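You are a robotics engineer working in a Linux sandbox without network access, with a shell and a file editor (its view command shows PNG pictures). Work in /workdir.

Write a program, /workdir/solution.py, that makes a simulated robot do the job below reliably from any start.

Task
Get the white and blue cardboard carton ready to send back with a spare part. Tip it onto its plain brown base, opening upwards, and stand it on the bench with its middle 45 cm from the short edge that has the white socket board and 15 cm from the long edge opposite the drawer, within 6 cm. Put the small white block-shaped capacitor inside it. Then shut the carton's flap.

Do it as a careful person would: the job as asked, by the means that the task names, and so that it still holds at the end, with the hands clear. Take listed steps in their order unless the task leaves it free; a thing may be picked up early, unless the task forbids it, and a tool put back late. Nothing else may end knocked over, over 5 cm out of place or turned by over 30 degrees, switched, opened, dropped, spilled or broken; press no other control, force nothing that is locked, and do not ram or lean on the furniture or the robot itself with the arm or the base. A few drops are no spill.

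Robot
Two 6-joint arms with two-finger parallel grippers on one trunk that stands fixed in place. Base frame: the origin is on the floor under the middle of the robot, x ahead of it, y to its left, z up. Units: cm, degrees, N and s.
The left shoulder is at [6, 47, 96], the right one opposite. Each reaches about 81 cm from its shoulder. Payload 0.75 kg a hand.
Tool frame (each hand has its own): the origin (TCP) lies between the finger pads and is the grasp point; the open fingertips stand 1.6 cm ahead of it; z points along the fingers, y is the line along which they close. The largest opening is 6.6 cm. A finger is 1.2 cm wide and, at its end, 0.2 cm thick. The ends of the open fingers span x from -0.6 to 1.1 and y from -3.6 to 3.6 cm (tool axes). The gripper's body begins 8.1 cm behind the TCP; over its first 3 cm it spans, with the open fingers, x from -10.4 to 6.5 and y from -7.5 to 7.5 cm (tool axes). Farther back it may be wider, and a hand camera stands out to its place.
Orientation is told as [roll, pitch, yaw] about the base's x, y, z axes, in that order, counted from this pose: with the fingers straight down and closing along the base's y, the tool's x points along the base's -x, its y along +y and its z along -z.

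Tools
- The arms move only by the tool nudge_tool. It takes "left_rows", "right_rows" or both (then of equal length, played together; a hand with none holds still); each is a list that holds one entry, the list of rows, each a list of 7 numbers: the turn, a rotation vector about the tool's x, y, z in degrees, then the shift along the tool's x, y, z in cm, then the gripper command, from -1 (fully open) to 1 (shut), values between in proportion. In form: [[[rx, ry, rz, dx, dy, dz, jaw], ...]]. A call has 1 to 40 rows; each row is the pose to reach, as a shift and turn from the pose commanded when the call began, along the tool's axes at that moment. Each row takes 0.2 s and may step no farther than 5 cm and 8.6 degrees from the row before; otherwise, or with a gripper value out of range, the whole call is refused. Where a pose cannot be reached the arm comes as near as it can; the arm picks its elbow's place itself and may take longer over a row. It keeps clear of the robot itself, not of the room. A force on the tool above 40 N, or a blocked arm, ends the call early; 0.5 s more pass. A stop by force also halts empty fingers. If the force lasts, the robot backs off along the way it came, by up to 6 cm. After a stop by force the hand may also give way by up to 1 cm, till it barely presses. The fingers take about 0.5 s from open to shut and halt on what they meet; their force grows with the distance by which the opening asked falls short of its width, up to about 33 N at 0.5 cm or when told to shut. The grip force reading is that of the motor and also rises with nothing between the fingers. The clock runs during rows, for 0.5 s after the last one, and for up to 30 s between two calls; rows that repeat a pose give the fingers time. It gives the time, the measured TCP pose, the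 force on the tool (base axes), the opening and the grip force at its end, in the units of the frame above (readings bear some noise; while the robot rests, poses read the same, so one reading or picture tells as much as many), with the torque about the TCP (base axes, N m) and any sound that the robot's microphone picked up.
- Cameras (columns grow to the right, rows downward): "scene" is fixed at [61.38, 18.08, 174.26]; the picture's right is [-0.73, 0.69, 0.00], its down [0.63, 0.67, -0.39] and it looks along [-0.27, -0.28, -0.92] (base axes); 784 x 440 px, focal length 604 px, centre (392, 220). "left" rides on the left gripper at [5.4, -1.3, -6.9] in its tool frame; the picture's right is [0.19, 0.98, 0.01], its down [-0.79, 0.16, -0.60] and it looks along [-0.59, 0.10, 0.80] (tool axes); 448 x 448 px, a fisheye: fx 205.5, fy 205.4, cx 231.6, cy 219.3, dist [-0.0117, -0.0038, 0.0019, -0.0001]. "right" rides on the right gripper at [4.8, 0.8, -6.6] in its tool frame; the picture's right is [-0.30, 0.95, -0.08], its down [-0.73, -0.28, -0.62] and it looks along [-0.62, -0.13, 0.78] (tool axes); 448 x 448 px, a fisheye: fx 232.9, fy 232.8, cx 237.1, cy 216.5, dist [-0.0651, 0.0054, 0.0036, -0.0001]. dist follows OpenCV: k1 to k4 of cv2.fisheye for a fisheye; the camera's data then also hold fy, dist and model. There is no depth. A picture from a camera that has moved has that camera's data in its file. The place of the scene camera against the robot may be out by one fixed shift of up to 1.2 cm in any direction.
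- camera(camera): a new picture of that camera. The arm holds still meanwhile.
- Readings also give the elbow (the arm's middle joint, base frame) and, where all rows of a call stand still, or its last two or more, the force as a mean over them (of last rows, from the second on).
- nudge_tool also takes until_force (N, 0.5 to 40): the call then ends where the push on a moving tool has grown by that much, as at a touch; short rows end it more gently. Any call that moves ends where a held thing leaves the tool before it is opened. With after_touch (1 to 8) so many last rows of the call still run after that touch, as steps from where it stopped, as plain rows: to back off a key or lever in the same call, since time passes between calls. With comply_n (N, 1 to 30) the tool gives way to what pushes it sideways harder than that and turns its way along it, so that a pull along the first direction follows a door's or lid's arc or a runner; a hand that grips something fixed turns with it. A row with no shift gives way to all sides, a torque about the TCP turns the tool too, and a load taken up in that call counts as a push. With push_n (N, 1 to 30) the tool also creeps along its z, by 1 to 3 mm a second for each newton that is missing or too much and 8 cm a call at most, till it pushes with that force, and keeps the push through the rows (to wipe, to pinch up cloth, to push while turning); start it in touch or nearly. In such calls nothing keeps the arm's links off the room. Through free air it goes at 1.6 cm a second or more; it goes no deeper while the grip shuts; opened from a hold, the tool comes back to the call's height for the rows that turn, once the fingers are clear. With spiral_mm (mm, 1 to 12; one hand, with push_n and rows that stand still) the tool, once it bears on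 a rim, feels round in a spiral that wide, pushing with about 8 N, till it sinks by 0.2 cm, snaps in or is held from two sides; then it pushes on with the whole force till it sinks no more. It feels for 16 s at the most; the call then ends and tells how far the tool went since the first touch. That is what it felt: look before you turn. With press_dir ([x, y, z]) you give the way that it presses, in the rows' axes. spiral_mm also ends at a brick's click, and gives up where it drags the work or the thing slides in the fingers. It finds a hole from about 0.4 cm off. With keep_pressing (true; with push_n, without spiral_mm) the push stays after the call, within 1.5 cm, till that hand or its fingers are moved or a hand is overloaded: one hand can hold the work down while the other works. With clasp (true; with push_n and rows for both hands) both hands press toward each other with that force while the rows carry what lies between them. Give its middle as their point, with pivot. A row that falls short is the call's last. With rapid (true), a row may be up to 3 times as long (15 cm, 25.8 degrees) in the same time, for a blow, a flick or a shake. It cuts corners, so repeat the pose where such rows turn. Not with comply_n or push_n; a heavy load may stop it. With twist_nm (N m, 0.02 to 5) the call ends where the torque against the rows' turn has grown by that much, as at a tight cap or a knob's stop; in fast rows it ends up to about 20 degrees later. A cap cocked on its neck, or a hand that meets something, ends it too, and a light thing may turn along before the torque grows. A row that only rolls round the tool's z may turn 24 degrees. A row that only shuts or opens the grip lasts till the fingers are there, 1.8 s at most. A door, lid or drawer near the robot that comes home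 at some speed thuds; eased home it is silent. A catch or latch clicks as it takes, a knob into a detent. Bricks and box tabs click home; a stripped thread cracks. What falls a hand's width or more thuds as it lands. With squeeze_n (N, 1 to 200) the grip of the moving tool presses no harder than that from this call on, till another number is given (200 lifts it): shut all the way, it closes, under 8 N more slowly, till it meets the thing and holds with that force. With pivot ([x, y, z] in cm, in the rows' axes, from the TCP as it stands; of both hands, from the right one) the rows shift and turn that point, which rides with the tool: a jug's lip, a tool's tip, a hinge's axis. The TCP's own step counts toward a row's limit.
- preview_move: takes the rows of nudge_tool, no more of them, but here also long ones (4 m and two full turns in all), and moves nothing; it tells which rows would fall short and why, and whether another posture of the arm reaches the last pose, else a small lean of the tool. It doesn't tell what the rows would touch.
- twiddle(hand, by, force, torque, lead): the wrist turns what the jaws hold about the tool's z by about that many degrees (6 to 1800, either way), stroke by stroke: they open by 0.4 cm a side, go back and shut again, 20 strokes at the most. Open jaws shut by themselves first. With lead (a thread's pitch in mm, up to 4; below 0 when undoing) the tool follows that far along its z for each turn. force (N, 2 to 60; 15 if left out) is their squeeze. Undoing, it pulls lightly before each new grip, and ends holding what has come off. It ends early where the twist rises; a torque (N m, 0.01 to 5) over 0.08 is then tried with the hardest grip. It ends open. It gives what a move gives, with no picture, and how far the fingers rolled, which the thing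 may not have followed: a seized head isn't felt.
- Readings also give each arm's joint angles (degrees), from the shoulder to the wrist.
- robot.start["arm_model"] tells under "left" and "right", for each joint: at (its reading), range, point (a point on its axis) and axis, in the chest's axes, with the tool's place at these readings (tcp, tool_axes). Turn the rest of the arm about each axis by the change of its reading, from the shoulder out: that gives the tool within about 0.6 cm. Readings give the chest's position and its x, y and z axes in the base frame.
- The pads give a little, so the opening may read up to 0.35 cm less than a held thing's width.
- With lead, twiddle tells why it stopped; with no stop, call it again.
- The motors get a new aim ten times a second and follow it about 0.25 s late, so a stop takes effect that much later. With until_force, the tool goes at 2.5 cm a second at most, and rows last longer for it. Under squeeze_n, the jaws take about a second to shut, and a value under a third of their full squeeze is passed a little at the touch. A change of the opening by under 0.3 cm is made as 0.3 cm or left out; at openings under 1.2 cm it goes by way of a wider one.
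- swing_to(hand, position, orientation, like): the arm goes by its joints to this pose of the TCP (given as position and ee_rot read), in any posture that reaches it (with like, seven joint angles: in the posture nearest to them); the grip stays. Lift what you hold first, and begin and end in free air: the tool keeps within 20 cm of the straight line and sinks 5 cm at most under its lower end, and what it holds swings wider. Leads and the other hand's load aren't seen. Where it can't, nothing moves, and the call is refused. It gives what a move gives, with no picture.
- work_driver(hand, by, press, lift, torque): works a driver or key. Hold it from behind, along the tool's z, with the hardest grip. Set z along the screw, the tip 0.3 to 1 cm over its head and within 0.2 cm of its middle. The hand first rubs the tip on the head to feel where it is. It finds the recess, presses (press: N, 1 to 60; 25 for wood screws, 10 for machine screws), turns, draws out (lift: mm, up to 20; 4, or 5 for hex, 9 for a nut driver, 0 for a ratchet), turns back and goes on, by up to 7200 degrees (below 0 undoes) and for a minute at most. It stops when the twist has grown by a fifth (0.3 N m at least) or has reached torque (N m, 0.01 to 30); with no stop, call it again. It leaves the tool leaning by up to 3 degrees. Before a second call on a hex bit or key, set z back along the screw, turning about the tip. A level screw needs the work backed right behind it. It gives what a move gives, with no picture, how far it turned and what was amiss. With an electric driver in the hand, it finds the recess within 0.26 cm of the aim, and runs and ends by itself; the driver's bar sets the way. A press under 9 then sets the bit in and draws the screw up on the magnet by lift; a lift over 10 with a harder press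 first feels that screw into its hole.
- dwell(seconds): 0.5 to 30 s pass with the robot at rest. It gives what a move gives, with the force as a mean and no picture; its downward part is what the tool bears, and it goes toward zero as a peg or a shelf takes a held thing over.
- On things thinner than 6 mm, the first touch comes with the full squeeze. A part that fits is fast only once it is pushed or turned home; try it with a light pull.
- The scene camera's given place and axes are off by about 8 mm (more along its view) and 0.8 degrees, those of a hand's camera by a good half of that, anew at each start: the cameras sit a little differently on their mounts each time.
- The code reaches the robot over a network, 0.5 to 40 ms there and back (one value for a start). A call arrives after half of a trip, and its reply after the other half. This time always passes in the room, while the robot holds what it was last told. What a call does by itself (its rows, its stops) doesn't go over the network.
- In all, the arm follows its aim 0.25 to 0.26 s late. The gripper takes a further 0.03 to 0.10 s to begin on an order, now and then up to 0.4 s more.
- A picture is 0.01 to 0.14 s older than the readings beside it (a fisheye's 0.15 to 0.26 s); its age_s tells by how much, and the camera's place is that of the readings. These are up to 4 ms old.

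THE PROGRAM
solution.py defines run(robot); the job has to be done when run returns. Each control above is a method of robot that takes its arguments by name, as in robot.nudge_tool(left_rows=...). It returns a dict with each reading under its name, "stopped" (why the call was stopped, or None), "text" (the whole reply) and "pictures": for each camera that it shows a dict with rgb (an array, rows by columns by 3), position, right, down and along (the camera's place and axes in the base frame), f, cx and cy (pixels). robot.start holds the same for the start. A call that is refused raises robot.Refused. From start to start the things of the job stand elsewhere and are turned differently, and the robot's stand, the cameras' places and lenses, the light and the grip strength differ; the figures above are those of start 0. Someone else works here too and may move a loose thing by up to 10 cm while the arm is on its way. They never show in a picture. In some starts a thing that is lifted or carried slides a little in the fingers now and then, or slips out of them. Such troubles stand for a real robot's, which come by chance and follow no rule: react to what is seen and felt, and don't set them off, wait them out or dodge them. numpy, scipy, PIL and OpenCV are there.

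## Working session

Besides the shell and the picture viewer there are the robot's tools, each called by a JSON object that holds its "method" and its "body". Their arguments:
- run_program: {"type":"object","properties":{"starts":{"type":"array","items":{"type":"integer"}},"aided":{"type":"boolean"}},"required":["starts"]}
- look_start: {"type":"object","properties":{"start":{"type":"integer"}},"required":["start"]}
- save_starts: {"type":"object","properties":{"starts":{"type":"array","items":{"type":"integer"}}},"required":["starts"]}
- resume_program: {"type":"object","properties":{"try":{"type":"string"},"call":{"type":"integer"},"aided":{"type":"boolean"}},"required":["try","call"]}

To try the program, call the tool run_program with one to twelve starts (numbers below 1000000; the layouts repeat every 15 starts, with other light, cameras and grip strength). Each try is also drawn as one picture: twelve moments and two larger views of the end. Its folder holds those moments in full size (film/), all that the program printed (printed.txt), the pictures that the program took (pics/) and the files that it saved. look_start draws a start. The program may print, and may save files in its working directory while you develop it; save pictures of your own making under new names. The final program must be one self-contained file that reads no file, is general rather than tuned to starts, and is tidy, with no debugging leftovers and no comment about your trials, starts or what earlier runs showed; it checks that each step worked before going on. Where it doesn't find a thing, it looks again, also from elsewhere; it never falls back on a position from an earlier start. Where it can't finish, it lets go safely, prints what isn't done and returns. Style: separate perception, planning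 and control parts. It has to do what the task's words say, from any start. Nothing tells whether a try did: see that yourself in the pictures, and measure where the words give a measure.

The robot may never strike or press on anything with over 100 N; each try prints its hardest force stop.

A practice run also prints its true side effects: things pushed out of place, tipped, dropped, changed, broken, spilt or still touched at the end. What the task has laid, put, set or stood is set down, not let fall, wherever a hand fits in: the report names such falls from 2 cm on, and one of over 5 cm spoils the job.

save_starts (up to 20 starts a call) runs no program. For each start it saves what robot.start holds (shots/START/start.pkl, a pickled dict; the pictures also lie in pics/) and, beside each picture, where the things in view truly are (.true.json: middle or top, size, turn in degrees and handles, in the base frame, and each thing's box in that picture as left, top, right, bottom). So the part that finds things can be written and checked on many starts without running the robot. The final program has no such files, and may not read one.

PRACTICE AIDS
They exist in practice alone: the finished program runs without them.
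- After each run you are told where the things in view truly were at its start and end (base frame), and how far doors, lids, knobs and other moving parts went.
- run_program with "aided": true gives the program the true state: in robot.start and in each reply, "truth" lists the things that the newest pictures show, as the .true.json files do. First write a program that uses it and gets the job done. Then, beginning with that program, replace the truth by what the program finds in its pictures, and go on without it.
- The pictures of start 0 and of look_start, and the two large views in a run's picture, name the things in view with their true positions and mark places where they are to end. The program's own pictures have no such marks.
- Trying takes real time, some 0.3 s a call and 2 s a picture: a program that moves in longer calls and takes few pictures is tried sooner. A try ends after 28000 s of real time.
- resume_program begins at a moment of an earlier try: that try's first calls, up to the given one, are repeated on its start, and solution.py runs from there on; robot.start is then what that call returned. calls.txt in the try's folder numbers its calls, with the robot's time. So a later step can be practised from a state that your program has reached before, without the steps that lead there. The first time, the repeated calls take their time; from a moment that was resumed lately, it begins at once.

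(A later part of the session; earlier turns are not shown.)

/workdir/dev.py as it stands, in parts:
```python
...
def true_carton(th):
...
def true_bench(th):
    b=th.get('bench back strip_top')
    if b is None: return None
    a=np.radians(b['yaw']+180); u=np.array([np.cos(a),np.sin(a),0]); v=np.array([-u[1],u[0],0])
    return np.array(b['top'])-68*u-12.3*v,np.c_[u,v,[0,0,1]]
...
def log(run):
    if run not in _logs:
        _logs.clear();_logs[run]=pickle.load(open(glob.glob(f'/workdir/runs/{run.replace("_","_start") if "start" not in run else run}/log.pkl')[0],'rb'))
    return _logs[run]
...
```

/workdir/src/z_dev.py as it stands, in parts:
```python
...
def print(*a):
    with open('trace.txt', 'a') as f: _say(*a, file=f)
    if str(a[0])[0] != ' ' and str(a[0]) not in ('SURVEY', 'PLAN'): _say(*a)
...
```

View /workdir/v/a.png

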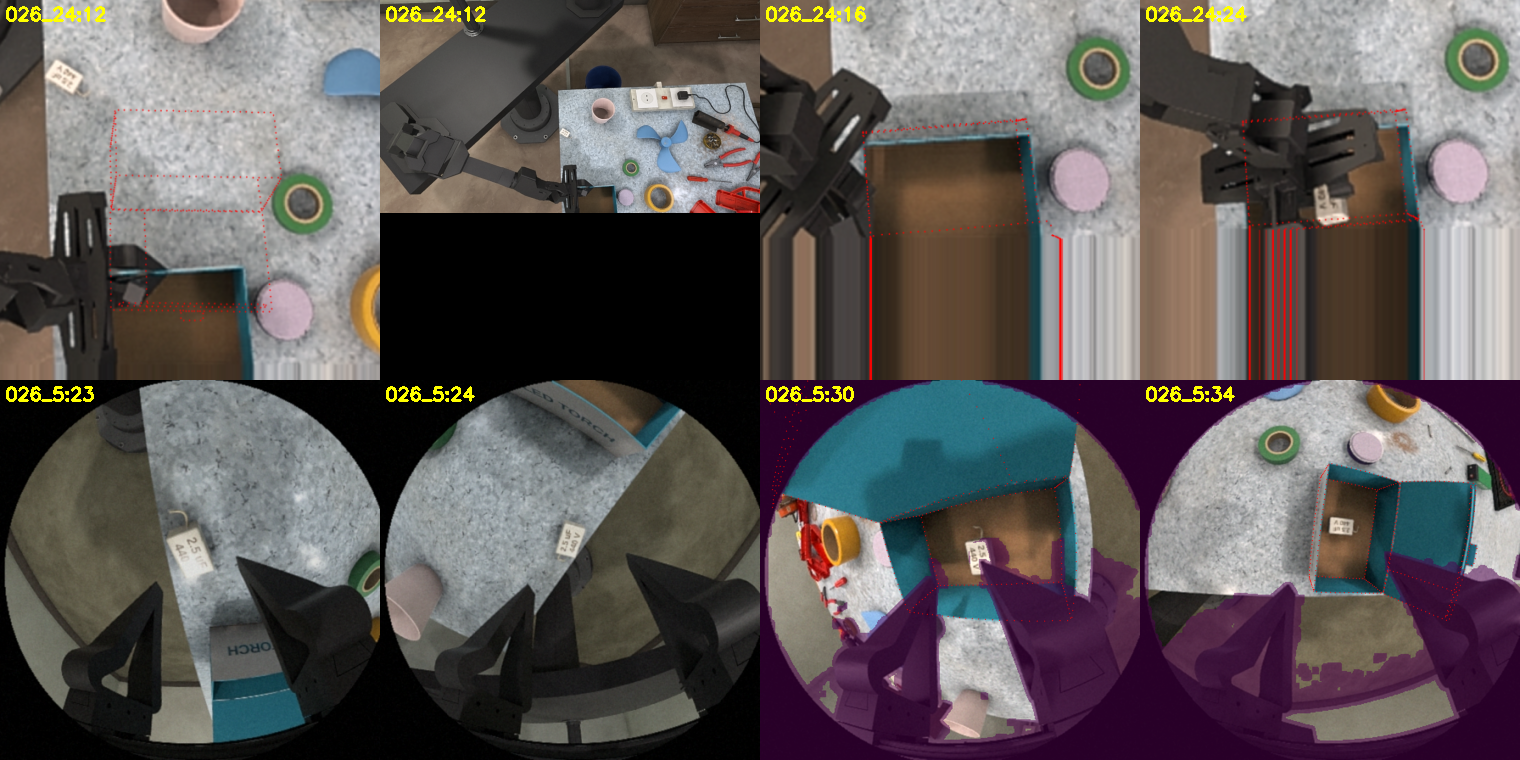

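```bash
cd /workdir; cat > t24.py <<'E'
from dev import *
np.set_printoptions(precision=1,suppress=True)
for run in sys.argv[1].split(','):
    e=log(run)[-1];th=e['th'];c,R,f=true_carton(th);b=true_bench(th)
    cap=np.array(th['fan capacitor']['centre'])
    q=None if b is None else (c-b[0])@b[1]
    B=e['scene'][0];mine=(e['scene'][1][:3,3]-B[:3,3])@B[:3,:3]
    print(run,'true',q,None if q is None else round(np.hypot(q[0]-45,q[1]-15),1),'mine',mine,'cap',(cap-c)@R,th['fan capacitor']['tilt'],'flap',f)
E
python t24.py 025_10,025_19,025_3,025_38,025_4,025_40,026_10,026_24,026_28,026_3,026_36,026_37,026_41,026_5,026_50,026_62,026_7,026_78; cat src/d_capacitor.py src/f_control.py
```

```text
025_10 true [46.9 12.9  3.4] 2.9 mine [46.1 13.3  3.5] cap [-0.9 -0.9 -2.4] 0 flap -0.0
025_19 true [46.5 12.4  3.4] 3.0 mine [45.2 12.6  3.5] cap [-2.1  0.3 -2.3] 0 flap -0.0
025_3 true [46.2 11.5  3.4] 3.7 mine [45.4 11.9  3.5] cap [-2.1 -1.1 -2.3] 0 flap -0.0
025_38 true [46.2 12.9  3.4] 2.4 mine [45.1 13.1  3.5] cap [-2.1  0.3 -2.4] 0 flap -0.0
025_4 true [46.  14.5  3.5] 1.2 mine [44.9 14.6  3.5] cap [-2.2  0.3 -2.4] 0 flap -0.0
025_40 true [46.5 10.7  3.4] 4.5 mine [45.4 10.9  3.5] cap [-2.3  0.4 -2.3] 0 flap -0.0
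026_10 true [47.  13.1  3.4] 2.8 mine [46.2 13.5  3.5] cap [-1.4 -0.7 -2.4] 0 flap -0.0
026_24 true [46.3 10.1  3.4] 5.0 mine [45.9 10.4  3.4] cap [-0.2  0.7 -2.4] 0 flap -0.0
026_28 true [48.  13.4  3.4] 3.4 mine [46.8 11.7  5. ] cap [-0.7 -0.2 -2.3] 0 flap -0.0
026_3 true [46.4 11.9  3.4] 3.4 mine [45.7 12.2  3.5] cap [-2.2 -1.2 -2.3] 0 flap -0.0
026_36 true [46.9 13.1  3.4] 2.7 mine [45.8 13.4  3.5] cap [-2.3 -0.5 -2.4] 0 flap -0.0
026_37 true [47.7 13.7  3.4] 3.0 mine [46.6 14.   3.5] cap [-1.8  0.  -2.3] 0 flap -0.0
026_41 true [45.2 10.9  3.4] 4.1 mine [44.6 10.6  3.5] cap [-1.3  0.  -2.4] 0 flap -0.0
026_5 true [46.  11.1  3.4] 4.0 mine [44.6 11.7  3.5] cap [ 0.2 -0.6 -2.4] 0 flap -0.0
026_50 true [45.3 12.6  3.4] 2.4 mine [45.3 13.1  3.5] cap [-2.2 -0.1 -2.4] 0 flap -0.0
026_62 true [45.6 11.5  3.4] 3.5 mine [45.2 11.8  3.5] cap [-0.5 -0.4 -2.4] 0 flap -0.0
026_7 true [45.9 12.9  3.4] 2.2 mine [45.3 13.2  3.5] cap [-2.4  1.1 -2.4] 0 flap -0.0
026_78 true [45.3 11.1  3.5] 3.9 mine [44.7 11.5  3.5] cap [-1.9 -0.2 -2.4] 0 flap -0.0


# ======================================================================================
# Perception: the capacitor
# ======================================================================================

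INK_CELL, INK_REACH = 0.04, 60


def _label_ink():
    """The print on the capacitor's top as an image, with rows along its y and columns along its x."""
    ink = np.zeros((2 * INK_REACH + 1,) * 2, np.float32)
    for word, left, right, middle in (("2.5", -1.3, -0.06, 0.5), ("uF", 0.21, 1.3, 0.5),
                                      ("440", -1.18, 0.35, -0.5), ("V", 0.6, 1.18, -0.5)):
        sheet = cv2.putText(np.zeros((100, 200), np.uint8), word, (20, 70), cv2.FONT_HERSHEY_SIMPLEX, 2, 1, 9)
        x, y, width, height = cv2.boundingRect(sheet)
        x0, x1, y0, y1 = (round(at / INK_CELL) + INK_REACH for at in (left, right, middle - 0.31, middle + 0.31))
        ink[y0:y1 + 1, x0:x1 + 1] = cv2.resize(sheet[y:y + height, x:x + width][::-1].astype(np.float32),
                                               (x1 + 1 - x0, y1 + 1 - y0), interpolation=cv2.INTER_AREA)
    return ink


LABEL_INK = _label_ink()
Sighting = namedtuple("Sighting", "score pose legible")


def cream_likelihood(colour, cell):
    """Per cell of a plan, how much it looks like the capacitor's warm white, print included."""
    lightness, warmth, _ = tints(colour)
    on_top = (lightness > 0.6) & (np.abs(warmth) < 0.2)
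    warmth = blurred(warmth, 1.0) - (np.median(warmth[on_top]) if on_top.any() else 0.0)
    unprinted = tints(cv2.morphologyEx(colour, cv2.MORPH_CLOSE, disc(max(round(0.25 / cell), 1))))
    return (ramp(warmth, 0.025, 0.07) * ramp(unprinted[0], 0.4, 0.6) * ramp(unprinted[1], 0.36, 0.27)
            * ramp(np.abs(unprinted[2]), 0.09, 0.05)).astype(np.float32)


def match_capacitor(view, grid, allowed, yaws, rest):
    """The best sighting of a capacitor whose top lies in the level grid, at a cell that is allowed.
    Its score has a part for the outline and a part for the top face, printed or blank."""
    def mean_over(image, weights):
        return cv2.filter2D(image, -1, (weights / np.abs(weights).sum()).astype(np.float32))

    across, down = grid[0, 1] - grid[0, 0], grid[1, 0] - grid[0, 0]
    cell, height, printed = norm(across), 2 * np.abs(rest[2, :3]) @ CAPACITOR_HALF, rest[2, 2] > 0.5
    steps = np.arange(-round(3.8 / cell), round(3.8 / cell) + 1)
    around = steps[None, :, None] * across + steps[:, None, None] * down
    to_eye = view.eye - grid.mean((0, 1))
    foot = to_eye * (1, 1, 0) * height / (to_eye[2] + height)    # where its underside shows in the grid
    blur = max(0.7 * norm(to_eye) / view.focal[0], 0.8 * cell)
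    colour = sample(view.colour, view.project(grid))
    cream, lightness = cream_likelihood(colour, cell), blurred(colour[..., 2], 0.6)
    label = blurred(LABEL_INK, blur / INK_CELL)
    best = Sighting(-np.inf, None, False)
    for yaw in yaws:
        pose = turn(Z, yaw) @ rest
        local, slant = around @ pose[:3, :3], foot @ pose[:3, :3]
        outside = np.min([box_distance(local - part * slant, -CAPACITOR_HALF, CAPACITOR_HALF) for part in (0, 0.5, 1)], 0)
        outline = mean_over(cream, 1.0 * (outside < 0)) - 1.5 * mean_over(cream, 1.0 * ((outside > blur) & (outside < 1.0)))
        top = box_distance(local, -CAPACITOR_HALF, CAPACITOR_HALF) < -0.15
        mean = mean_over(lightness, 1.0 * top)
        spread = np.sqrt(np.maximum(mean_over(lightness ** 2, 1.0 * top) - mean ** 2, 0))
        if printed:
            ink = sample(label, local[..., :2] / INK_CELL + INK_REACH)
            ink = (ink - ink[top].mean()) * top
            likeness = -mean_over(lightness, ink) * np.abs(ink[top]).mean() / ink[top].std() / np.hypot(spread, 0.02)
            face = ramp(likeness, 0.3, 0.95) * 1.2
        else:
            face = 0.5 * ramp(spread / (mean + 0.01), 0.07, 0.03) * ramp(mean, 0.8, 0.95)
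        score = np.where(allowed, outline + face, -1.0)
        at = np.unravel_index(score.argmax(), score.shape)
        if score[at] > best.score:
            best = Sighting(score[at], shift(grid[at] - height / 2 * Z) @ pose, printed and face[at] > 0.5)
    return best


CAPACITOR_RESTS = (np.eye(4), turn(X, 180), turn(X, 90), turn(Y, 90))
LIKELY_SCORE, CERTAIN_SCORE = 0.8, 1.0


def find_capacitor(view, bench, carton, frame, low, high, ruled_out=()):
    """The best sighting of the capacitor on the bench, within a rectangle of a frame that lies on it."""
    sightings = []
    for rest in CAPACITOR_RESTS:
        grid = plan_grid(frame, low, high, 0.14 if view.is_close else 0.2, 2 * np.abs(rest[2, :3]) @ CAPACITOR_HALF)
        allowed = ~grown(hidden(view, carton, grid), 4) & (apply(inverse(bench), grid)[..., :2].min(2) > -1.0)
        for place in ruled_out:
            allowed &= norm((grid - place)[..., :2]) > 2.5
        sightings.append(match_capacitor(view, grid, allowed, range(0, 360 if rest[2, 2] > 0.5 else 180, 12), rest))
        if sightings[-1].legible and sightings[-1].score > CERTAIN_SCORE:
            break
    return max(sightings, key=lambda sighting: sighting.score)


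def gauge_capacitor(view, sighting):
    """Refines a close sighting. How large the capacitor looks tells how far along the line of sight it is."""
    top = origin(sighting.pose) + np.abs(sighting.pose[2, :3]) @ CAPACITOR_HALF * Z
    rest = shift(-origin(sighting.pose)) @ sighting.pose
    options = []
    for rise in np.arange(-2.1, 2.2, 0.3):
        grid = plan_grid(shift(view.on_level(view.project(top), top[2] + rise)), (-4.5, -4.5), (4.5, 4.5), 0.1)
        option = match_capacitor(view, grid, norm(grid - grid.mean((0, 1))) < 0.7, (-6, -3, 0, 3, 6), rest)
        options.append((option.score - 0.01 * rise ** 2, option))
    return max(options, key=lambda option: option[0])[1]


def pale_area_inside(view, carton):
    """How many square cm of the carton's brown floor are seen covered by something pale."""
    cell = 0.15
    floor = plan_grid(carton.pose, 0.45 - CARTON_HALF, CARTON_HALF - 0.45, cell, 0.2 - CARTON_HALF[2])
    pixels = view.project(floor)
    in_sight = (PAINTS[carton.trace(view.eye, unit(floor - view.eye))[0]] == BROWN) & (sample(view.blind, pixels, 1.0) < 0.1)
    in_sight = ~grown(~in_sight, 4)
    if not in_sight.any():
        return 0.0
    colour = blurred(sample(view.colour, pixels), 1.0)
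    blue = colour[..., 2]
    pale = (colour.min(2) > 0.62 * colour.max(2)) & (blue > 1.6 * np.percentile(blue[in_sight], 40))
    return opened(closed(pale & in_sight, 2), 3).sum() * cell ** 2


# ======================================================================================
# Control
# ======================================================================================

SHOULDER = np.eye(6)[1]     # the joint that lowers the arm


class Setback(Exception):
    """A step went wrong; a fresh look and another try may mend it."""


class Arm:
    """Moves one arm. Its methods take tool poses as the scene camera sees them."""

    MOST_ROWS, MOST_TURN = 40, 100.0        # in one call
    FAST, STEADY, SLOW = (3.3, 6.5), (1.5, 4.0), (0.8, 3.0)     # cm and degrees a row
    SHOULDER_DRAG = 1.0                     # degrees by which friction holds the shoulder back as it rises or sinks
    TOUCH_STEP = 0.3

    def __init__(self, robot, side):
        self.robot = robot
        self.side = side
        self.readings = robot.start
        self.command = self.read_pose
        self.jaw = -1.0
        self.drag = 0.0
        shoulder = (np.array(robot.start["chest position"])
                    + np.array(robot.start["arm_model"][side]["point"][1]) @ np.array(robot.start["chest axes"]))
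        self.model = ArmModel(side, shoulder, inverse(self.read_pose) @ camera_pose(robot.start["pictures"][side]))

    @property
    def read_pose(self):
        roll, pitch, yaw = self.readings[self.side + "_ee_rot"]
        return shift(self.readings[self.side + "_position"]) @ turn(Z, yaw) @ turn(Y, pitch) @ turn(X, roll) @ POINTING_DOWN

    @property
    def pose(self):
        return self.model.as_seen(self.read_pose)

    @property
    def posture(self):
        return self.model.posture(self.readings)

    @property
    def opening(self):
        return self.readings[self.side + "_width"]

    @property
    def is_loaded(self):
        return self.jaw == 1.0 and self.opening > 1.0

    @property
    def upward_force(self):
        return self.readings[self.side + "_force"][2]

    def balls(self):
        """Centres and radii of balls that fill the arm and the hand as they stand."""
        (links, link_radii), (hand, hand_radii) = self.model.arm_balls(self.posture), self.model.hand_balls(self.opening)
        return np.vstack([links, apply(self.pose, hand)]), np.r_[link_radii, hand_radii]

    def _play(self, commands):
        while len(commands):
            rotation_vectors, offsets = difference(np.eye(4), inverse(self.command) @ commands[:self.MOST_ROWS])
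            count = max(int(np.cumprod(norm(rotation_vectors) < self.MOST_TURN).sum()), 1)
            rows = np.column_stack([rotation_vectors, offsets, np.full(len(offsets), self.jaw)])[:count]
            try:
                self.readings = self.robot.nudge_tool(**{self.side + "_rows": [rows.tolist()]})
            except self.robot.Refused as refusal:
                raise Setback(f"a move was refused: {refusal}") from refusal
            self.command, commands = commands[count - 1], commands[count:]
            rotation_vector, offset = difference(self.read_pose, self.command)
            if self.readings["stopped"] or norm(offset) > 4.5 or norm(rotation_vector) > 12.0:
                self.command, self.drag = self.read_pose, 0.0
                raise Setback(self.readings["stopped"] or "the arm fell short of its aim")

    def _move(self, postures):
        """Plays postures that begin with the present command, with a lead that makes up for the shoulder's drag."""
        drags = [self.drag]
        for step in np.diff(postures[:, 1]):
            drags.append(np.clip(drags[-1] + np.clip(8 * step, -0.8, 0.8), -self.SHOULDER_DRAG, self.SHOULDER_DRAG))
        postures[:, 1] += np.array(drags) - self.drag
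        self.drag = drags[-1]
        self._play(self.model.tool_pose(np.vstack([postures[1:], postures[-1]])))

    def _paced(self, postures_at, pace):
        """Postures along a way from fraction 0 to 1, with the tool's steps no longer than the pace allows."""
        count = 2
        while count < 600:
            postures = postures_at(np.linspace(0.0, 1.0, count + 1)[:, None])
            poses = self.model.tool_pose(postures)
            rotation_vectors, offsets = difference(poses[:-1], poses[1:])
            excess = max(norm(offsets).max() / pace[0], norm(rotation_vectors).max() / pace[1])
            if excess <= 1.0:
                return postures[1:]
            count = max(count + 1, int(count * excess))
        raise Setback("the arm cannot follow that way smoothly")

    def swing(self, route, pace=FAST):
        """Goes through postures by turning the joints evenly."""
        route = [self.model.solve(self.command)[0], *(route + self.drag * SHOULDER)]
        self._move(np.vstack([route[0]] + [self._paced(lambda fraction: a + (b - a) * fraction, pace)
                                           for a, b in zip(route, route[1:]) if np.abs(b - a).max() > 0.01]))

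    def glide(self, poses, pace=STEADY):
        """Goes through poses on straight lines. The commands lead by as much as the soft joints now trail."""
        def postures(aims):
            return self.model.solve(np.array([self.model.within_reach(aim) for aim in aims]))[0]

        lead = difference(self.read_pose, self.command)
        aims = [self.command] + [nudged(self.model.as_read(pose), *lead) for pose in poses]
        self._move(np.vstack([postures(aims[:1])] + [self._paced(lambda fraction: postures(blend(a, b, fraction)), pace)
                                                     for a, b in zip(aims, aims[1:])]))

    def settle(self, pose):
        """Works off what friction has left between the tool and the pose."""
        for _ in range(2):
            if norm(origin(pose) - origin(self.pose)) > 0.35:
                self.glide([pose], self.SLOW)

    def touch(self, pose, beyond, force=4.0):
        """Steps down to the pose, and at most `beyond` farther, till something bears that much more than friction."""
        self.glide([raised(pose, min(1.0, self.pose[2, 3] - pose[2, 3] - self.TOUCH_STEP))], self.SLOW)
        friction = np.clip(self.upward_force, 4.0, 13.0)
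        for _ in range(12):
            if self.upward_force > friction + force or self.pose[2, 3] < pose[2, 3] - beyond:
                break
            self.glide([raised(self.pose, -self.TOUCH_STEP)], self.SLOW)

    def ease_off(self):
        """Raises the shoulder's aim till the tool just lifts from what it has touched."""
        height = self.pose[2, 3]
        for _ in range(8):
            if self.pose[2, 3] < height + 0.08:
                self.drag = max(self.drag - 0.5, -self.SHOULDER_DRAG)
                self._play(self.model.tool_pose(np.array([self.model.solve(self.command)[0] - 0.5 * SHOULDER] * 2)))

    def grip(self, opening):
        jaw = 1.0 - 2.0 * min(opening / FULL_OPENING, 1.0)
        if jaw != self.jaw:
            self.jaw = jaw
            self._play(np.array([self.command] * 3))

    def pinch_card(self):
        """Shuts the fingers by steps, so that they whip the card round less."""
        for opening in (0.7, 0.3):
            with suppress(Setback):         # the robot takes card that turns between the pads for lost
                self.grip(opening)
        self.grip(0.0)
```

```bash
cd /workdir; cat src/e_plan.py
```

```text
# ======================================================================================
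# Planning
# ======================================================================================
# Each planner tries many ways of doing its step and gives the cheapest. A cost of about 1 stands
# for one margin that is used up, and a step that costs more than AFFORDABLE is not attempted.

AFFORDABLE = 12.0
WALL_OPENING = 4.0          # between the fingers as they slip over a wall
CARRY_HEIGHT = 3.6
WIDE_FLAP = 115.0           # leaves the hand room inside the carton
HOVER = 9.0                 # the hand's camera takes its first look from this far back
PAD = np.array([0.35, 0.0, 0.8])


@dataclass
class Scene:
    """What is known of the work. The capacitor's pose is None while it is not known to lie on the bench."""
    bench: np.ndarray
    clutter: Clutter
    carton: Carton
    capacitor: np.ndarray = None
    filled: bool = False
    ruled_out: tuple = ()       # places where a close look showed no capacitor

    @property
    def height(self):
        return self.bench[2, 3]

    @property
    def goal(self):
        return apply(self.bench, GOAL[None])[0]

    @property
    def lookouts(self):
        """Points on the bench from above which a hand's camera sees all of the work."""
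        return apply(self.bench, GOAL + np.array([[-20.0, -5.0, 0.0], [10.0, 0.0, 0.0], [-10.0, 14.0, 0.0]]))

    @property
    def focus(self):
        """The point on the bench under the carton."""
        return np.r_[self.carton.centre[:2], self.height]

    @property
    def miss(self):
        return norm(self.focus - self.goal)

    def rule_out_capacitor(self):
        self.ruled_out += (origin(self.capacitor),)
        self.capacitor = None

    def lowered(self, carton):
        return replace(carton, pose=raised(carton.pose, self.height - carton.corners[..., 2].min(-1)))

    def edge_distance(self, points):
        return apply(inverse(self.bench), points)[..., :2].min(-1)

    def ground_distance(self, points):
        return np.minimum(np.maximum(points[..., 2] - self.height, -self.edge_distance(points)),
                          box_distance(points, *TRUNK_PLATE) - 1.5)

    def things_distance(self, points):
        nearest = self.clutter.distance(points)
        if self.capacitor is not None:
            local = apply(inverse(self.capacitor), points)
            nearest = np.minimum(nearest, box_distance(local, -CAPACITOR_HALF, CAPACITOR_HALF))
        return nearest

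    def distance(self, points):
        return np.minimum.reduce([self.ground_distance(points), self.things_distance(points), self.carton.distance(points)])


def unexplored_scene(height, carton):
    """A scene that holds just the carton, on a bench without edges."""
    bench = shift([-500.0, -500.0, height])
    return Scene(bench, Clutter(bench), carton)


def penalty(margin, least, easy):
    """0 for a margin that is easy, 1 for the least that will do, and steeply more below that."""
    shortfall = np.maximum(easy - margin, 0.0) / (easy - least)
    return shortfall ** 2 + 10 * np.maximum(shortfall - 1, 0.0)


def clearance(distance, tool, balls):
    """The least distance between the balls, which ride on the tool, and an obstacle."""
    return (distance(apply(tool, balls[0])) - balls[1]).min(-1)


def behind_fingertips(balls, length):
    chosen = balls[0][:, 2] < FINGERTIP[2] - length
    return balls[0][chosen], balls[1][chosen]


def strain(model, path):
    """How hard the arm finds it to pass through the tool poses, which run along the last stacked axis."""
    posture, spare = model.solve(model.as_read(path))
    room = np.minimum(posture - model.LOW, model.HIGH - posture)[..., [0, 1, 3, 4, 5]].min(-1)
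    cost = penalty(spare, 0.0, 2.5) + penalty(room, 4.0, 16.0) + penalty(posture[..., 4], 12.0, 28.0)
    leap = np.abs(np.diff(posture, axis=-2)).max((-1, -2), initial=0.0)
    return cost.max(-1) + penalty(-leap, -90.0, -45.0)


def crowding(scene, model, path, opening):
    """How near the hand comes to the bench and to the things on it, other than the carton."""
    balls = model.hand_balls(opening)
    ground = clearance(scene.ground_distance, path, behind_fingertips(balls, 5.0))
    return (penalty(ground, 1.0, 3.0) + penalty(clearance(scene.things_distance, path, balls), 0.6, 2.5)).max(-1)


def grazing(model, carton, path, touch_from):
    """How near a shut hand comes to the card on its way there, and then with all but its fingertips."""
    centres, radii = model.hand_balls(0.0)
    gaps = carton.distance(apply(path, centres)) - radii
    return (penalty(gaps[..., :touch_from, :].min((-1, -2)), 0.6, 1.8)
            + penalty(gaps[..., touch_from:, centres[:, 2] < FINGERTIP[2] - 5.0].min((-1, -2)), 0.3, 1.5))


def blindness(model, carton, tool, opening):
    """How little of the carton the hand's camera sees past the fingers."""
    centres, radii = (part[:4 * len(FINGER_BALLS)] for part in model.hand_balls(opening))
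    rays = unit(apply(inverse(tool @ model.camera_mount), edge_points(carton)[::11]))
    covered = meets_balls(rays, apply(inverse(model.camera_mount), centres), radii + 0.2)
    return ramp((~covered & (angle_between(rays, Z) < 58.0)).mean(-1), 0.6, 0.15)


def cheapest(cost, count):
    return np.argsort(cost, axis=None)[:count]


def cheapest_of_each(kinds, cost, limit):
    """For each distinct row of `kinds`, the index of its cheapest entry, if that is under the limit."""
    order = np.argsort(cost)
    best = order[np.unique(kinds[order], axis=0, return_index=True)[1]]
    return best[cost[best] <= max(limit, cost.min())]


def best_plan(plans):
    return min(plans, key=lambda plan: plan.cost)


def leaning(about_y, about_x, spin):
    """A tool that points down, spun about its fingers and then leant over."""
    return turn(Y, about_y) @ turn(X, about_x) @ turn(Z, spin) @ POINTING_DOWN


Plan = namedtuple("Plan", "cost model path")        # the path is told in the frame of the thing worked on
Options = namedtuple("Options", "cost paths")


def choose(scene, model, frame, options, opening):
    paths = frame @ options.paths
    cost = options.cost + strain(model, paths) + crowding(scene, model, paths, opening)
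    return Plan(cost.min(), model, options.paths[cost.argmin()])


# ---- Swinging the flap with shut fingers ----

def sweep_options(model, start, end):
    """Paths in the carton's frame: far off, next to the flap, along its arc, and away from it again."""
    side = np.sign(start - end)
    along, pitch, lean, spin, follow = combinations((-5, 0, 5), range(-20, 81, 20), (-55, -40, -20, 0, 20, 40, 55),
                                                    range(0, 360, 45), (0.0, 0.3))
    flaps = np.r_[np.full(5, start), np.linspace(start, end, 7), end]
    gaps = np.r_[np.full(5, 3.0), np.full(7, 0.3), 3.0]
    carton = Carton(np.eye(4), flaps)
    tips = origin(carton.flap_pose @ shift(7.4 * X + side * gaps[:, None] * Z)) + along[:, None, None] * Y
    poses = leaning(pitch[:, None] - follow[:, None] * flaps, lean[:, None], spin[:, None])
    outward, _, normal = carton.flap_pose[0, :3, :3].T
    backward = -poses[:, 0, :3, 2]
    past_the_edge = unit(backward - np.outer(backward @ normal, normal) + 0.3 * outward)
    tips[:, :5] += HOVER * np.linspace([1.0], [0.0], 5) * past_the_edge[:, None]
    paths = shift(tips) @ poses @ shift(-FINGERTIP)
    steepness = 90.0 - angle_between(poses[..., :3, 2], -side * carton.flap_pose[:, :3, 2])
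    cost = grazing(model, carton, paths, 5) + penalty(steepness.min(-1), 0.0, 25.0)
    cost += 0.15 * np.abs(along) / 5 + 0.4 * (angle_between(paths[:, -2, :3, 2], -Z) / 60) ** 2
    cost += blindness(model, Carton(np.eye(4), start), paths[:, 0], 0.0)
    keep = np.flatnonzero(cost < cost.min() + 2.0)
    return Options(cost[keep], np.delete(paths[keep], [1, 2, 3], axis=1))


def plan_sweep(scene, models, end):
    return best_plan(choose(scene, model, scene.carton.pose, sweep_options(model, scene.carton.flap, end), 0.0)
                     for model in reaching(models, scene.focus))


# ---- Taking the capacitor and setting it down in the carton ----

SQUARE_LOAD = shift(PAD) @ POINTING_DOWN
RELEASE = 1.0               # the fingers open by this much to let the capacitor go


def drop_options(model, flap, load=SQUARE_LOAD, opening=2 * CAPACITOR_HALF[1]):
    """Paths in the carton's frame from above the rim down to the floor; `load` is the capacitor's pose in the hand."""
    x, y, pitch, lean, spin, gap = combinations(np.arange(-2, 2.1), np.arange(-3, 3.1), (-10, 0, 10, 18, 26, 34),
                                                (-24, -16, -8, 0, 8, 16, 24), (-40, -20, 0, 20, 40, 140, 160, 180, 200, 220),
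                                                (0.2, 1.0))
    balls = model.hand_balls(opening + RELEASE - 0.3)
    corners = capacitor_corners(load)
    poses = shift(x[:, None] * X + y[:, None] * Y) @ leaning(pitch, lean, spin)
    lowest = apply(poses, np.concatenate([corners, balls[0][:4] + 0.3 * Z]))[..., 2].min(-1)
    poses = raised(poses, -CARTON_HALF[2] + 0.2 + gap - lowest)
    carton = Carton(np.eye(4), flap)
    cost = penalty(clearance(carton.distance, poses, behind_fingertips(balls, 2.5)), 0.3, 1.6)
    cost += 0.4 * gap + 0.01 * (x ** 2 + y ** 2)
    keep = cheapest_of_each(np.column_stack([pitch, lean, spin, np.sign(y)]), cost, 3.0)
    paths = raised(poses[keep, None], np.array([2 * CARTON_HALF[2] + 1.8, 4.0, 0.0]))
    return Options(cost[keep] + penalty(clearance(carton.distance, paths[:, :2], balls), 0.5, 2.0).max(-1), paths)


def plan_drop(scene, model, *held):
    return choose(scene, model, scene.carton.pose, drop_options(model, scene.carton.flap, *held), 3.0)


Pick = namedtuple("Pick", "cost model path opening")


def plan_pick(scene, model, tool=None):
    """A path in the capacitor's frame: far off, just above it, and down with the fingertips on the bench.
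    With the pose of a tool that is already near, the path keeps to about its orientation."""
    others = replace(scene, capacitor=None)
    rotation = scene.capacitor[:3, :3]
    upright = np.abs(rotation[2]).argmax()
    long, short = np.delete(np.arange(3), upright)
    picks = []
    for axis, play, extra in ((short, 3.0, 0.0), (short, 1.8, 0.6), (long, 2.9, 1.2)):
        pitch, lean, spin, skew = combinations(range(-50, 51, 10), range(-24, 25, 6), (0, 180), (-12, 0, 12))
        opening = 2 * CAPACITOR_HALF[axis] + play
        balls = model.hand_balls(opening)
        across = np.degrees(np.arctan2(-rotation[0, axis], rotation[1, axis]))
        poses = shift(origin(scene.capacitor)) @ turn(Z, across + skew) @ leaning(pitch, lean, spin) @ shift(-PAD)
        poses = raised(poses, scene.height - clearance(lambda points: points[..., 2], poses, balls))
        above = raised(poses, 3.5)
        paths = inverse(scene.capacitor) @ np.stack([backed(above, HOVER), above, poses], 1)
        cost = extra + 0.8 * (pitch / 45) ** 2 + (lean / 16) ** 2 + 0.4 * (skew / 12) ** 2
        if tool is not None:
            cost += (norm(difference(tool, poses)[0]) / 18) ** 2
        cost += penalty(clearance(scene.carton.distance, scene.capacitor @ paths, balls), 0.4, 2.5).max(-1)
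        picks.append(Pick(*choose(others, model, scene.capacitor, Options(cost, paths), opening), opening))
    return best_plan(picks)


# ---- Carrying the carton by a wall ----

def wall_grips():
    """Tool poses in the carton's frame as the fingers close on a wall, the same once the carton has
    turned to lie flat against the pads, and a cost for each."""
    grips, holds, costs = [], [], []
    for heading, places in ((-90, (-4.5, -2.2, 0.0, 2.2, 4.5)), (0, (-1.2, 0.0, 1.2, 2.2)), (180, (-2.2, -1.2, 0.0, 1.2))):
        wall = turn(Z, heading)
        along, depth, pitch, spin, tip, twist = combinations(places, (1.9, 2.7), range(-60, 61, 15), (0, 180),
                                                             (-12, 0, 12), (-12, 0, 12))
        pinch = wall @ shift(along[:, None] * X + (np.abs(wall[:3, 1]) @ CARTON_HALF - 0.1) * Y
                             + (CARTON_HALF[2] - depth)[:, None] * Z)
        hand = leaning(pitch, 0.0, spin) @ shift(-PAD)
        grips.append(pinch @ turn(X, tip) @ turn(Z, twist) @ hand)
        holds.append(pinch @ hand)
        costs.append(0.4 * (2.7 - depth) + 0.3 * (pitch / 60) ** 2 + 0.35 * (tip ** 2 + twist ** 2) / 12 ** 2)
    return np.concatenate(grips), np.concatenate(holds), np.concatenate(costs)


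def entry_path(grip):
    """The way onto a wall, in the carton's frame: far off, just outside the rim, half way, and there."""
    outward = unit(Z - grip[..., :3, 2])
    outward = outward / outward[..., 2:]
    outside = shift(5.5 * outward) @ grip
    return np.stack([backed(outside, HOVER), outside, shift(2.7 * outward) @ grip, grip], -3)


def carry_path(scene, carton, target):
    """The carton's poses from just after the lift to just above the target. It turns once it is under way."""
    rotation_vector, offset = (part[..., None, :] for part in difference(carton.pose, target))
    progress = np.linspace(0.06, 1.0, 9)[:, None]
    poses = nudged(carton.pose[..., None, :, :], rotation_vector * ramp(progress, 0.2, 1.0), offset * progress)
    return raised(scene.lowered(Carton(poses, carton.flap)).pose, CARRY_HEIGHT)


def outline(carton):
    return np.concatenate([carton.corners, apply(carton.pose, EDGE_POINTS[~EDGE_ON_FLAP][::4]),
                           apply(carton.flap_pose, EDGE_POINTS[EDGE_ON_FLAP][::4])], -2)


def stand_options(scene, models):
    """Upright poses of the carton about the goal, with what the rest of the job would cost there."""
    spots = [np.zeros(3)] + [radius * turn(Z, heading)[:3, 0] for radius in (2.0, 3.6) for heading in range(0, 360, 45)]
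    spot, yaw = combinations(range(len(spots)), range(0, 360, 15))
    offsets = np.array(spots)[spot.astype(int)]
    poses = scene.bench @ shift(GOAL + offsets + CARTON_HALF[2] * Z) @ turn(Z, yaw)
    floor = apply(poses, np.column_stack(combinations(np.linspace(-1, 1, 5), np.linspace(-1, 1, 7), [-1])) * CARTON_HALF)
    cost = 0.8 * (norm(offsets) / 3.6) ** 2 + penalty(scene.edge_distance(floor).min(-1), 1.0, 4.0)
    cost += 2 * penalty(scene.things_distance(floor).min(-1), 1.0, 4.5)
    cost += 0.5 * ramp(scene.clutter.plan_distance("unseen", floor), 2.0, -2.0).mean(-1)
    if scene.capacitor is not None:
        apart = norm((outline(Carton(poses, WIDE_FLAP)) - origin(scene.capacitor))[..., :2]).min(-1)
        cost += 1.5 * ramp(apart, 10.0, 3.0) ** 2
    filling, shutting = [], []
    for model in reaching(models, scene.goal):
        sweeps = sweep_options(model, WIDE_FLAP, 0.0)
        for costs, options, moments in ((filling, drop_options(model, WIDE_FLAP, SQUARE_LOAD), [2]),
                                        (shutting, sweeps, [1, 5, 8])):
            some = np.argsort(options.cost)[::max(len(options.cost) // 120, 1)]
            paths = poses[:, None, None] @ options.paths[some][:, moments]
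            costs.append((options.cost[some] + strain(model, paths)).min(-1))
    return Options(cost + np.min(filling, 0) + np.min(shutting, 0), poses)


def reaching(models, point):
    """The arms that stand a chance of reaching the point; at least the nearer one."""
    nearest = min(norm(model.shoulder - point) for model in models)
    return [model for model in models if norm(model.shoulder - point) <= max(nearest, 82.0)]


Carry = namedtuple("Carry", "cost model path hold target")


def plan_carry(scene, models):
    stands = stand_options(scene, models)
    stands = Options(stands.cost - stands.cost.min(), stands.paths)
    return best_plan(_plan_carry_with(scene, model, stands) for model in reaching(models, scene.carton.centre))


def whipping(scene, pinched, pads):
    """How near the carton may swing to its neighbours as the pads turn it flat against them."""
    def closeness(poses):
        return ramp(scene.things_distance(outline(replace(scene.carton, pose=poses))), 2.0, -2.0) ** 2

    after = np.maximum(*(closeness(shift(pads) @ turn(Z, doubt) @ shift(-pads) @ pinched) for doubt in (-3.0, 3.0)))
    return 24 * np.maximum(after - closeness(scene.carton.pose), 0.0).max(-1)


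def _plan_carry_with(scene, model, stands):
    carton = scene.carton
    grips, holds, cost = wall_grips()
    entries = carton.pose @ entry_path(grips)
    pinched = carton.pose @ grips @ inverse(holds)
    jammed = carton.corners[:8, 2].min() - Carton(pinched, carton.flap).corners[:, :8, 2].min(-1)
    cost = cost + strain(model, entries[:, 1:]) + crowding(scene, model, entries, WALL_OPENING) + 0.5 * np.maximum(jammed, 0)
    cost += penalty(clearance(carton.distance, entries, model.hand_balls(WALL_OPENING)), 0.5, 1.8).max(-1)
    cost += penalty(clearance(carton.distance, carton.pose @ holds, behind_fingertips(model.hand_balls(0.0), 9.0)), 0.5, 1.5)
    cost += blindness(model, carton, entries[:, 0], WALL_OPENING) + whipping(scene, pinched, origin(entries[:, -1]))

    grip, stand = combinations(cheapest(cost, 120), cheapest(stands.cost, 200)).astype(int)
    ends = stands.paths[stand, None] @ entry_path(holds)[grip][:, 1::2]
    cost = cost[grip] + stands.cost[stand] + strain(model, ends)
    cost += 0.6 * (norm(difference(carton.pose, stands.paths)[0])[stand] / 120) ** 2
    keep = cheapest(cost, 300)
    grip, stand, cost = grip[keep], stand[keep], cost[keep] + crowding(scene, model, ends[keep], WALL_OPENING)

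    carried = carry_path(scene, Carton(pinched[grip], carton.flap), stands.paths[stand])
    tools = carried @ holds[grip, None]
    cost += 0.5 * strain(model, tools) + crowding(scene, model, tools, 0.0)
    cost += ramp(scene.things_distance(outline(Carton(carried, carton.flap))).min(-1), 1.7, -1.0).sum(-1) * 3
    best = cost.argmin()
    return Carry(cost[best], model, entry_path(grips[grip[best]]), holds[grip[best]], stands.paths[stand[best]])


def plan_push(scene, models):
    """A path in the carton's frame that slides it toward the goal: far off, by a wall, and through."""
    miss = apply(inverse(scene.carton.pose), scene.goal[None])[0, :2]
    axis = np.abs(miss).argmax()
    way = np.sign(miss[axis]) * np.eye(3)[axis]
    poses = leaning(*combinations(range(-60, 61, 15), range(-60, 61, 15), range(0, 360, 45)))
    tips = np.outer(np.array([-2.5, -2.5, -0.4, abs(miss[axis]) - 1.4]) - CARTON_HALF[axis], way)
    paths = shift(tips + np.outer([HOVER, -0.5, -0.5, -0.5], Z)) @ poses[:, None] @ shift(-FINGERTIP)
    carton = Carton(np.eye(4), scene.carton.flap)
    costs = (grazing(model, carton, paths[:, :3], 2) + blindness(model, carton, paths[:, 0], 0.0) for model in models)
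    return best_plan(choose(scene, model, scene.carton.pose, Options(cost, paths), 0.0)
                     for model, cost in zip(models, costs))


# ---- Getting from one place to another ----

def plan_look(scene, models, point, distance, wanted_slant, shunned):
    """A tool pose from which the hand's camera sees the point, a little ahead of the fingers,
    and from another side than from the shunned places."""
    heading, slant, spin = combinations(range(0, 360, 20), (5, 15, 25, 35, 45), range(0, 360, 20))
    cameras = backed(shift(point) @ turn(Z, heading) @ leaning(slant, 0.0, spin), distance) @ turn(X, -15.0)
    outlook = ((slant - wanted_slant) / 20) ** 2
    for place in shunned:
        outlook += 3 * ramp(angle_between(unit(origin(cameras) - point), unit(place - point)), 30.0, 10.0)
    plans = []
    for model in models:
        tools = cameras @ inverse(model.camera_mount)
        cost = outlook + penalty(clearance(scene.distance, tools, model.hand_balls(FULL_OPENING)), 2.0, 5.0)
        plans.append(choose(scene, model, np.eye(4), Options(cost, tools[:, None]), FULL_OPENING))
    return best_plan(plans)


def plan_escape(scene, model, tool, opening):
    """The tool pose at the end of a short straight way that takes the hand clear; None if it is clear."""
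    hand = model.hand_balls(opening)
    if clearance(scene.distance, tool, hand) > 3.5:
        return None
    directions = np.column_stack(combinations(*[range(-2, 3)] * 3))
    directions = unit(directions[np.abs(directions).max(1) == 2]) @ scene.carton.pose[:3, :3].T
    paths = shift(np.arange(0.7, 12.0, 0.7)[:, None] * directions[:, None]) @ tool
    margin = clearance(scene.distance, paths, hand)
    cost = (np.cumsum(0.03 + penalty(margin, 0.3, 1.5) + 0.1 * strain(model, paths[:, :, None]), 1)
            + 5 * penalty(margin, 2.0, 3.5) - 0.3 * directions[:, 2:])
    return paths[np.unravel_index(cost.argmin(), cost.shape)]


def plan_route(scene, model, posture, end_posture, opening, loaded=False):
    """Postures that lead to the end posture clear of everything. A load is kept low and over the bench."""
    def lifted(base, level, inward):
        tool = model.tool_pose(base)
        tool = raised(tool, max(scene.height + level - tool[2, 3], 0.0))
        homeward = (model.shoulder - origin(tool)) * (1, 1, 0)
        tool = shift(inward * ramp(norm(homeward), 30.0, 45.0) * unit(homeward)) @ tool
        change = (model.solve(model.within_reach(tool))[0] - base + 180) % 360 - 180
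        return np.clip(base + change, model.LOW, model.HIGH - 3)

    def cost(route):
        postures = np.concatenate([np.linspace(a, b, 16) for a, b in zip(route, route[1:])])
        tools = model.as_seen(model.tool_pose(postures))
        centres, radii = model.arm_balls(postures)
        centres, radii = np.concatenate([centres[:, 6:], apply(tools, hand[0])], 1), np.r_[radii[6:], hand[1]]
        rate = 0.02 + penalty((scene.distance(centres) - radii).min(-1), 0.8, 3.0 if loaded else 5.0)
        if loaded:
            rate += 0.005 * (tools[:, 2, 3] - scene.height) + 0.3 * ramp(scene.edge_distance(origin(tools)), 10.0, 0.0)
        return rate[1:] @ norm(np.diff(centres, axis=0)).max(-1)

    hand = model.hand_balls(opening)
    if loaded:
        hand = np.vstack([hand[0], PAD]), np.r_[hand[1], CAPACITOR_HALF[0]]
    levels = (0.0, 6.0, 12.0, 18.0, 26.0, 34.0)
    return min((np.array([posture, lifted(posture, first, inward), lifted(end_posture, second, max(inward, 0.0)), end_posture])
                for first, second, inward in product(levels, levels, (0.0, -8.0 if loaded else 10.0))
                if abs(first - second) < 13 or min(first, second) == 0), key=cost)[1:]
```

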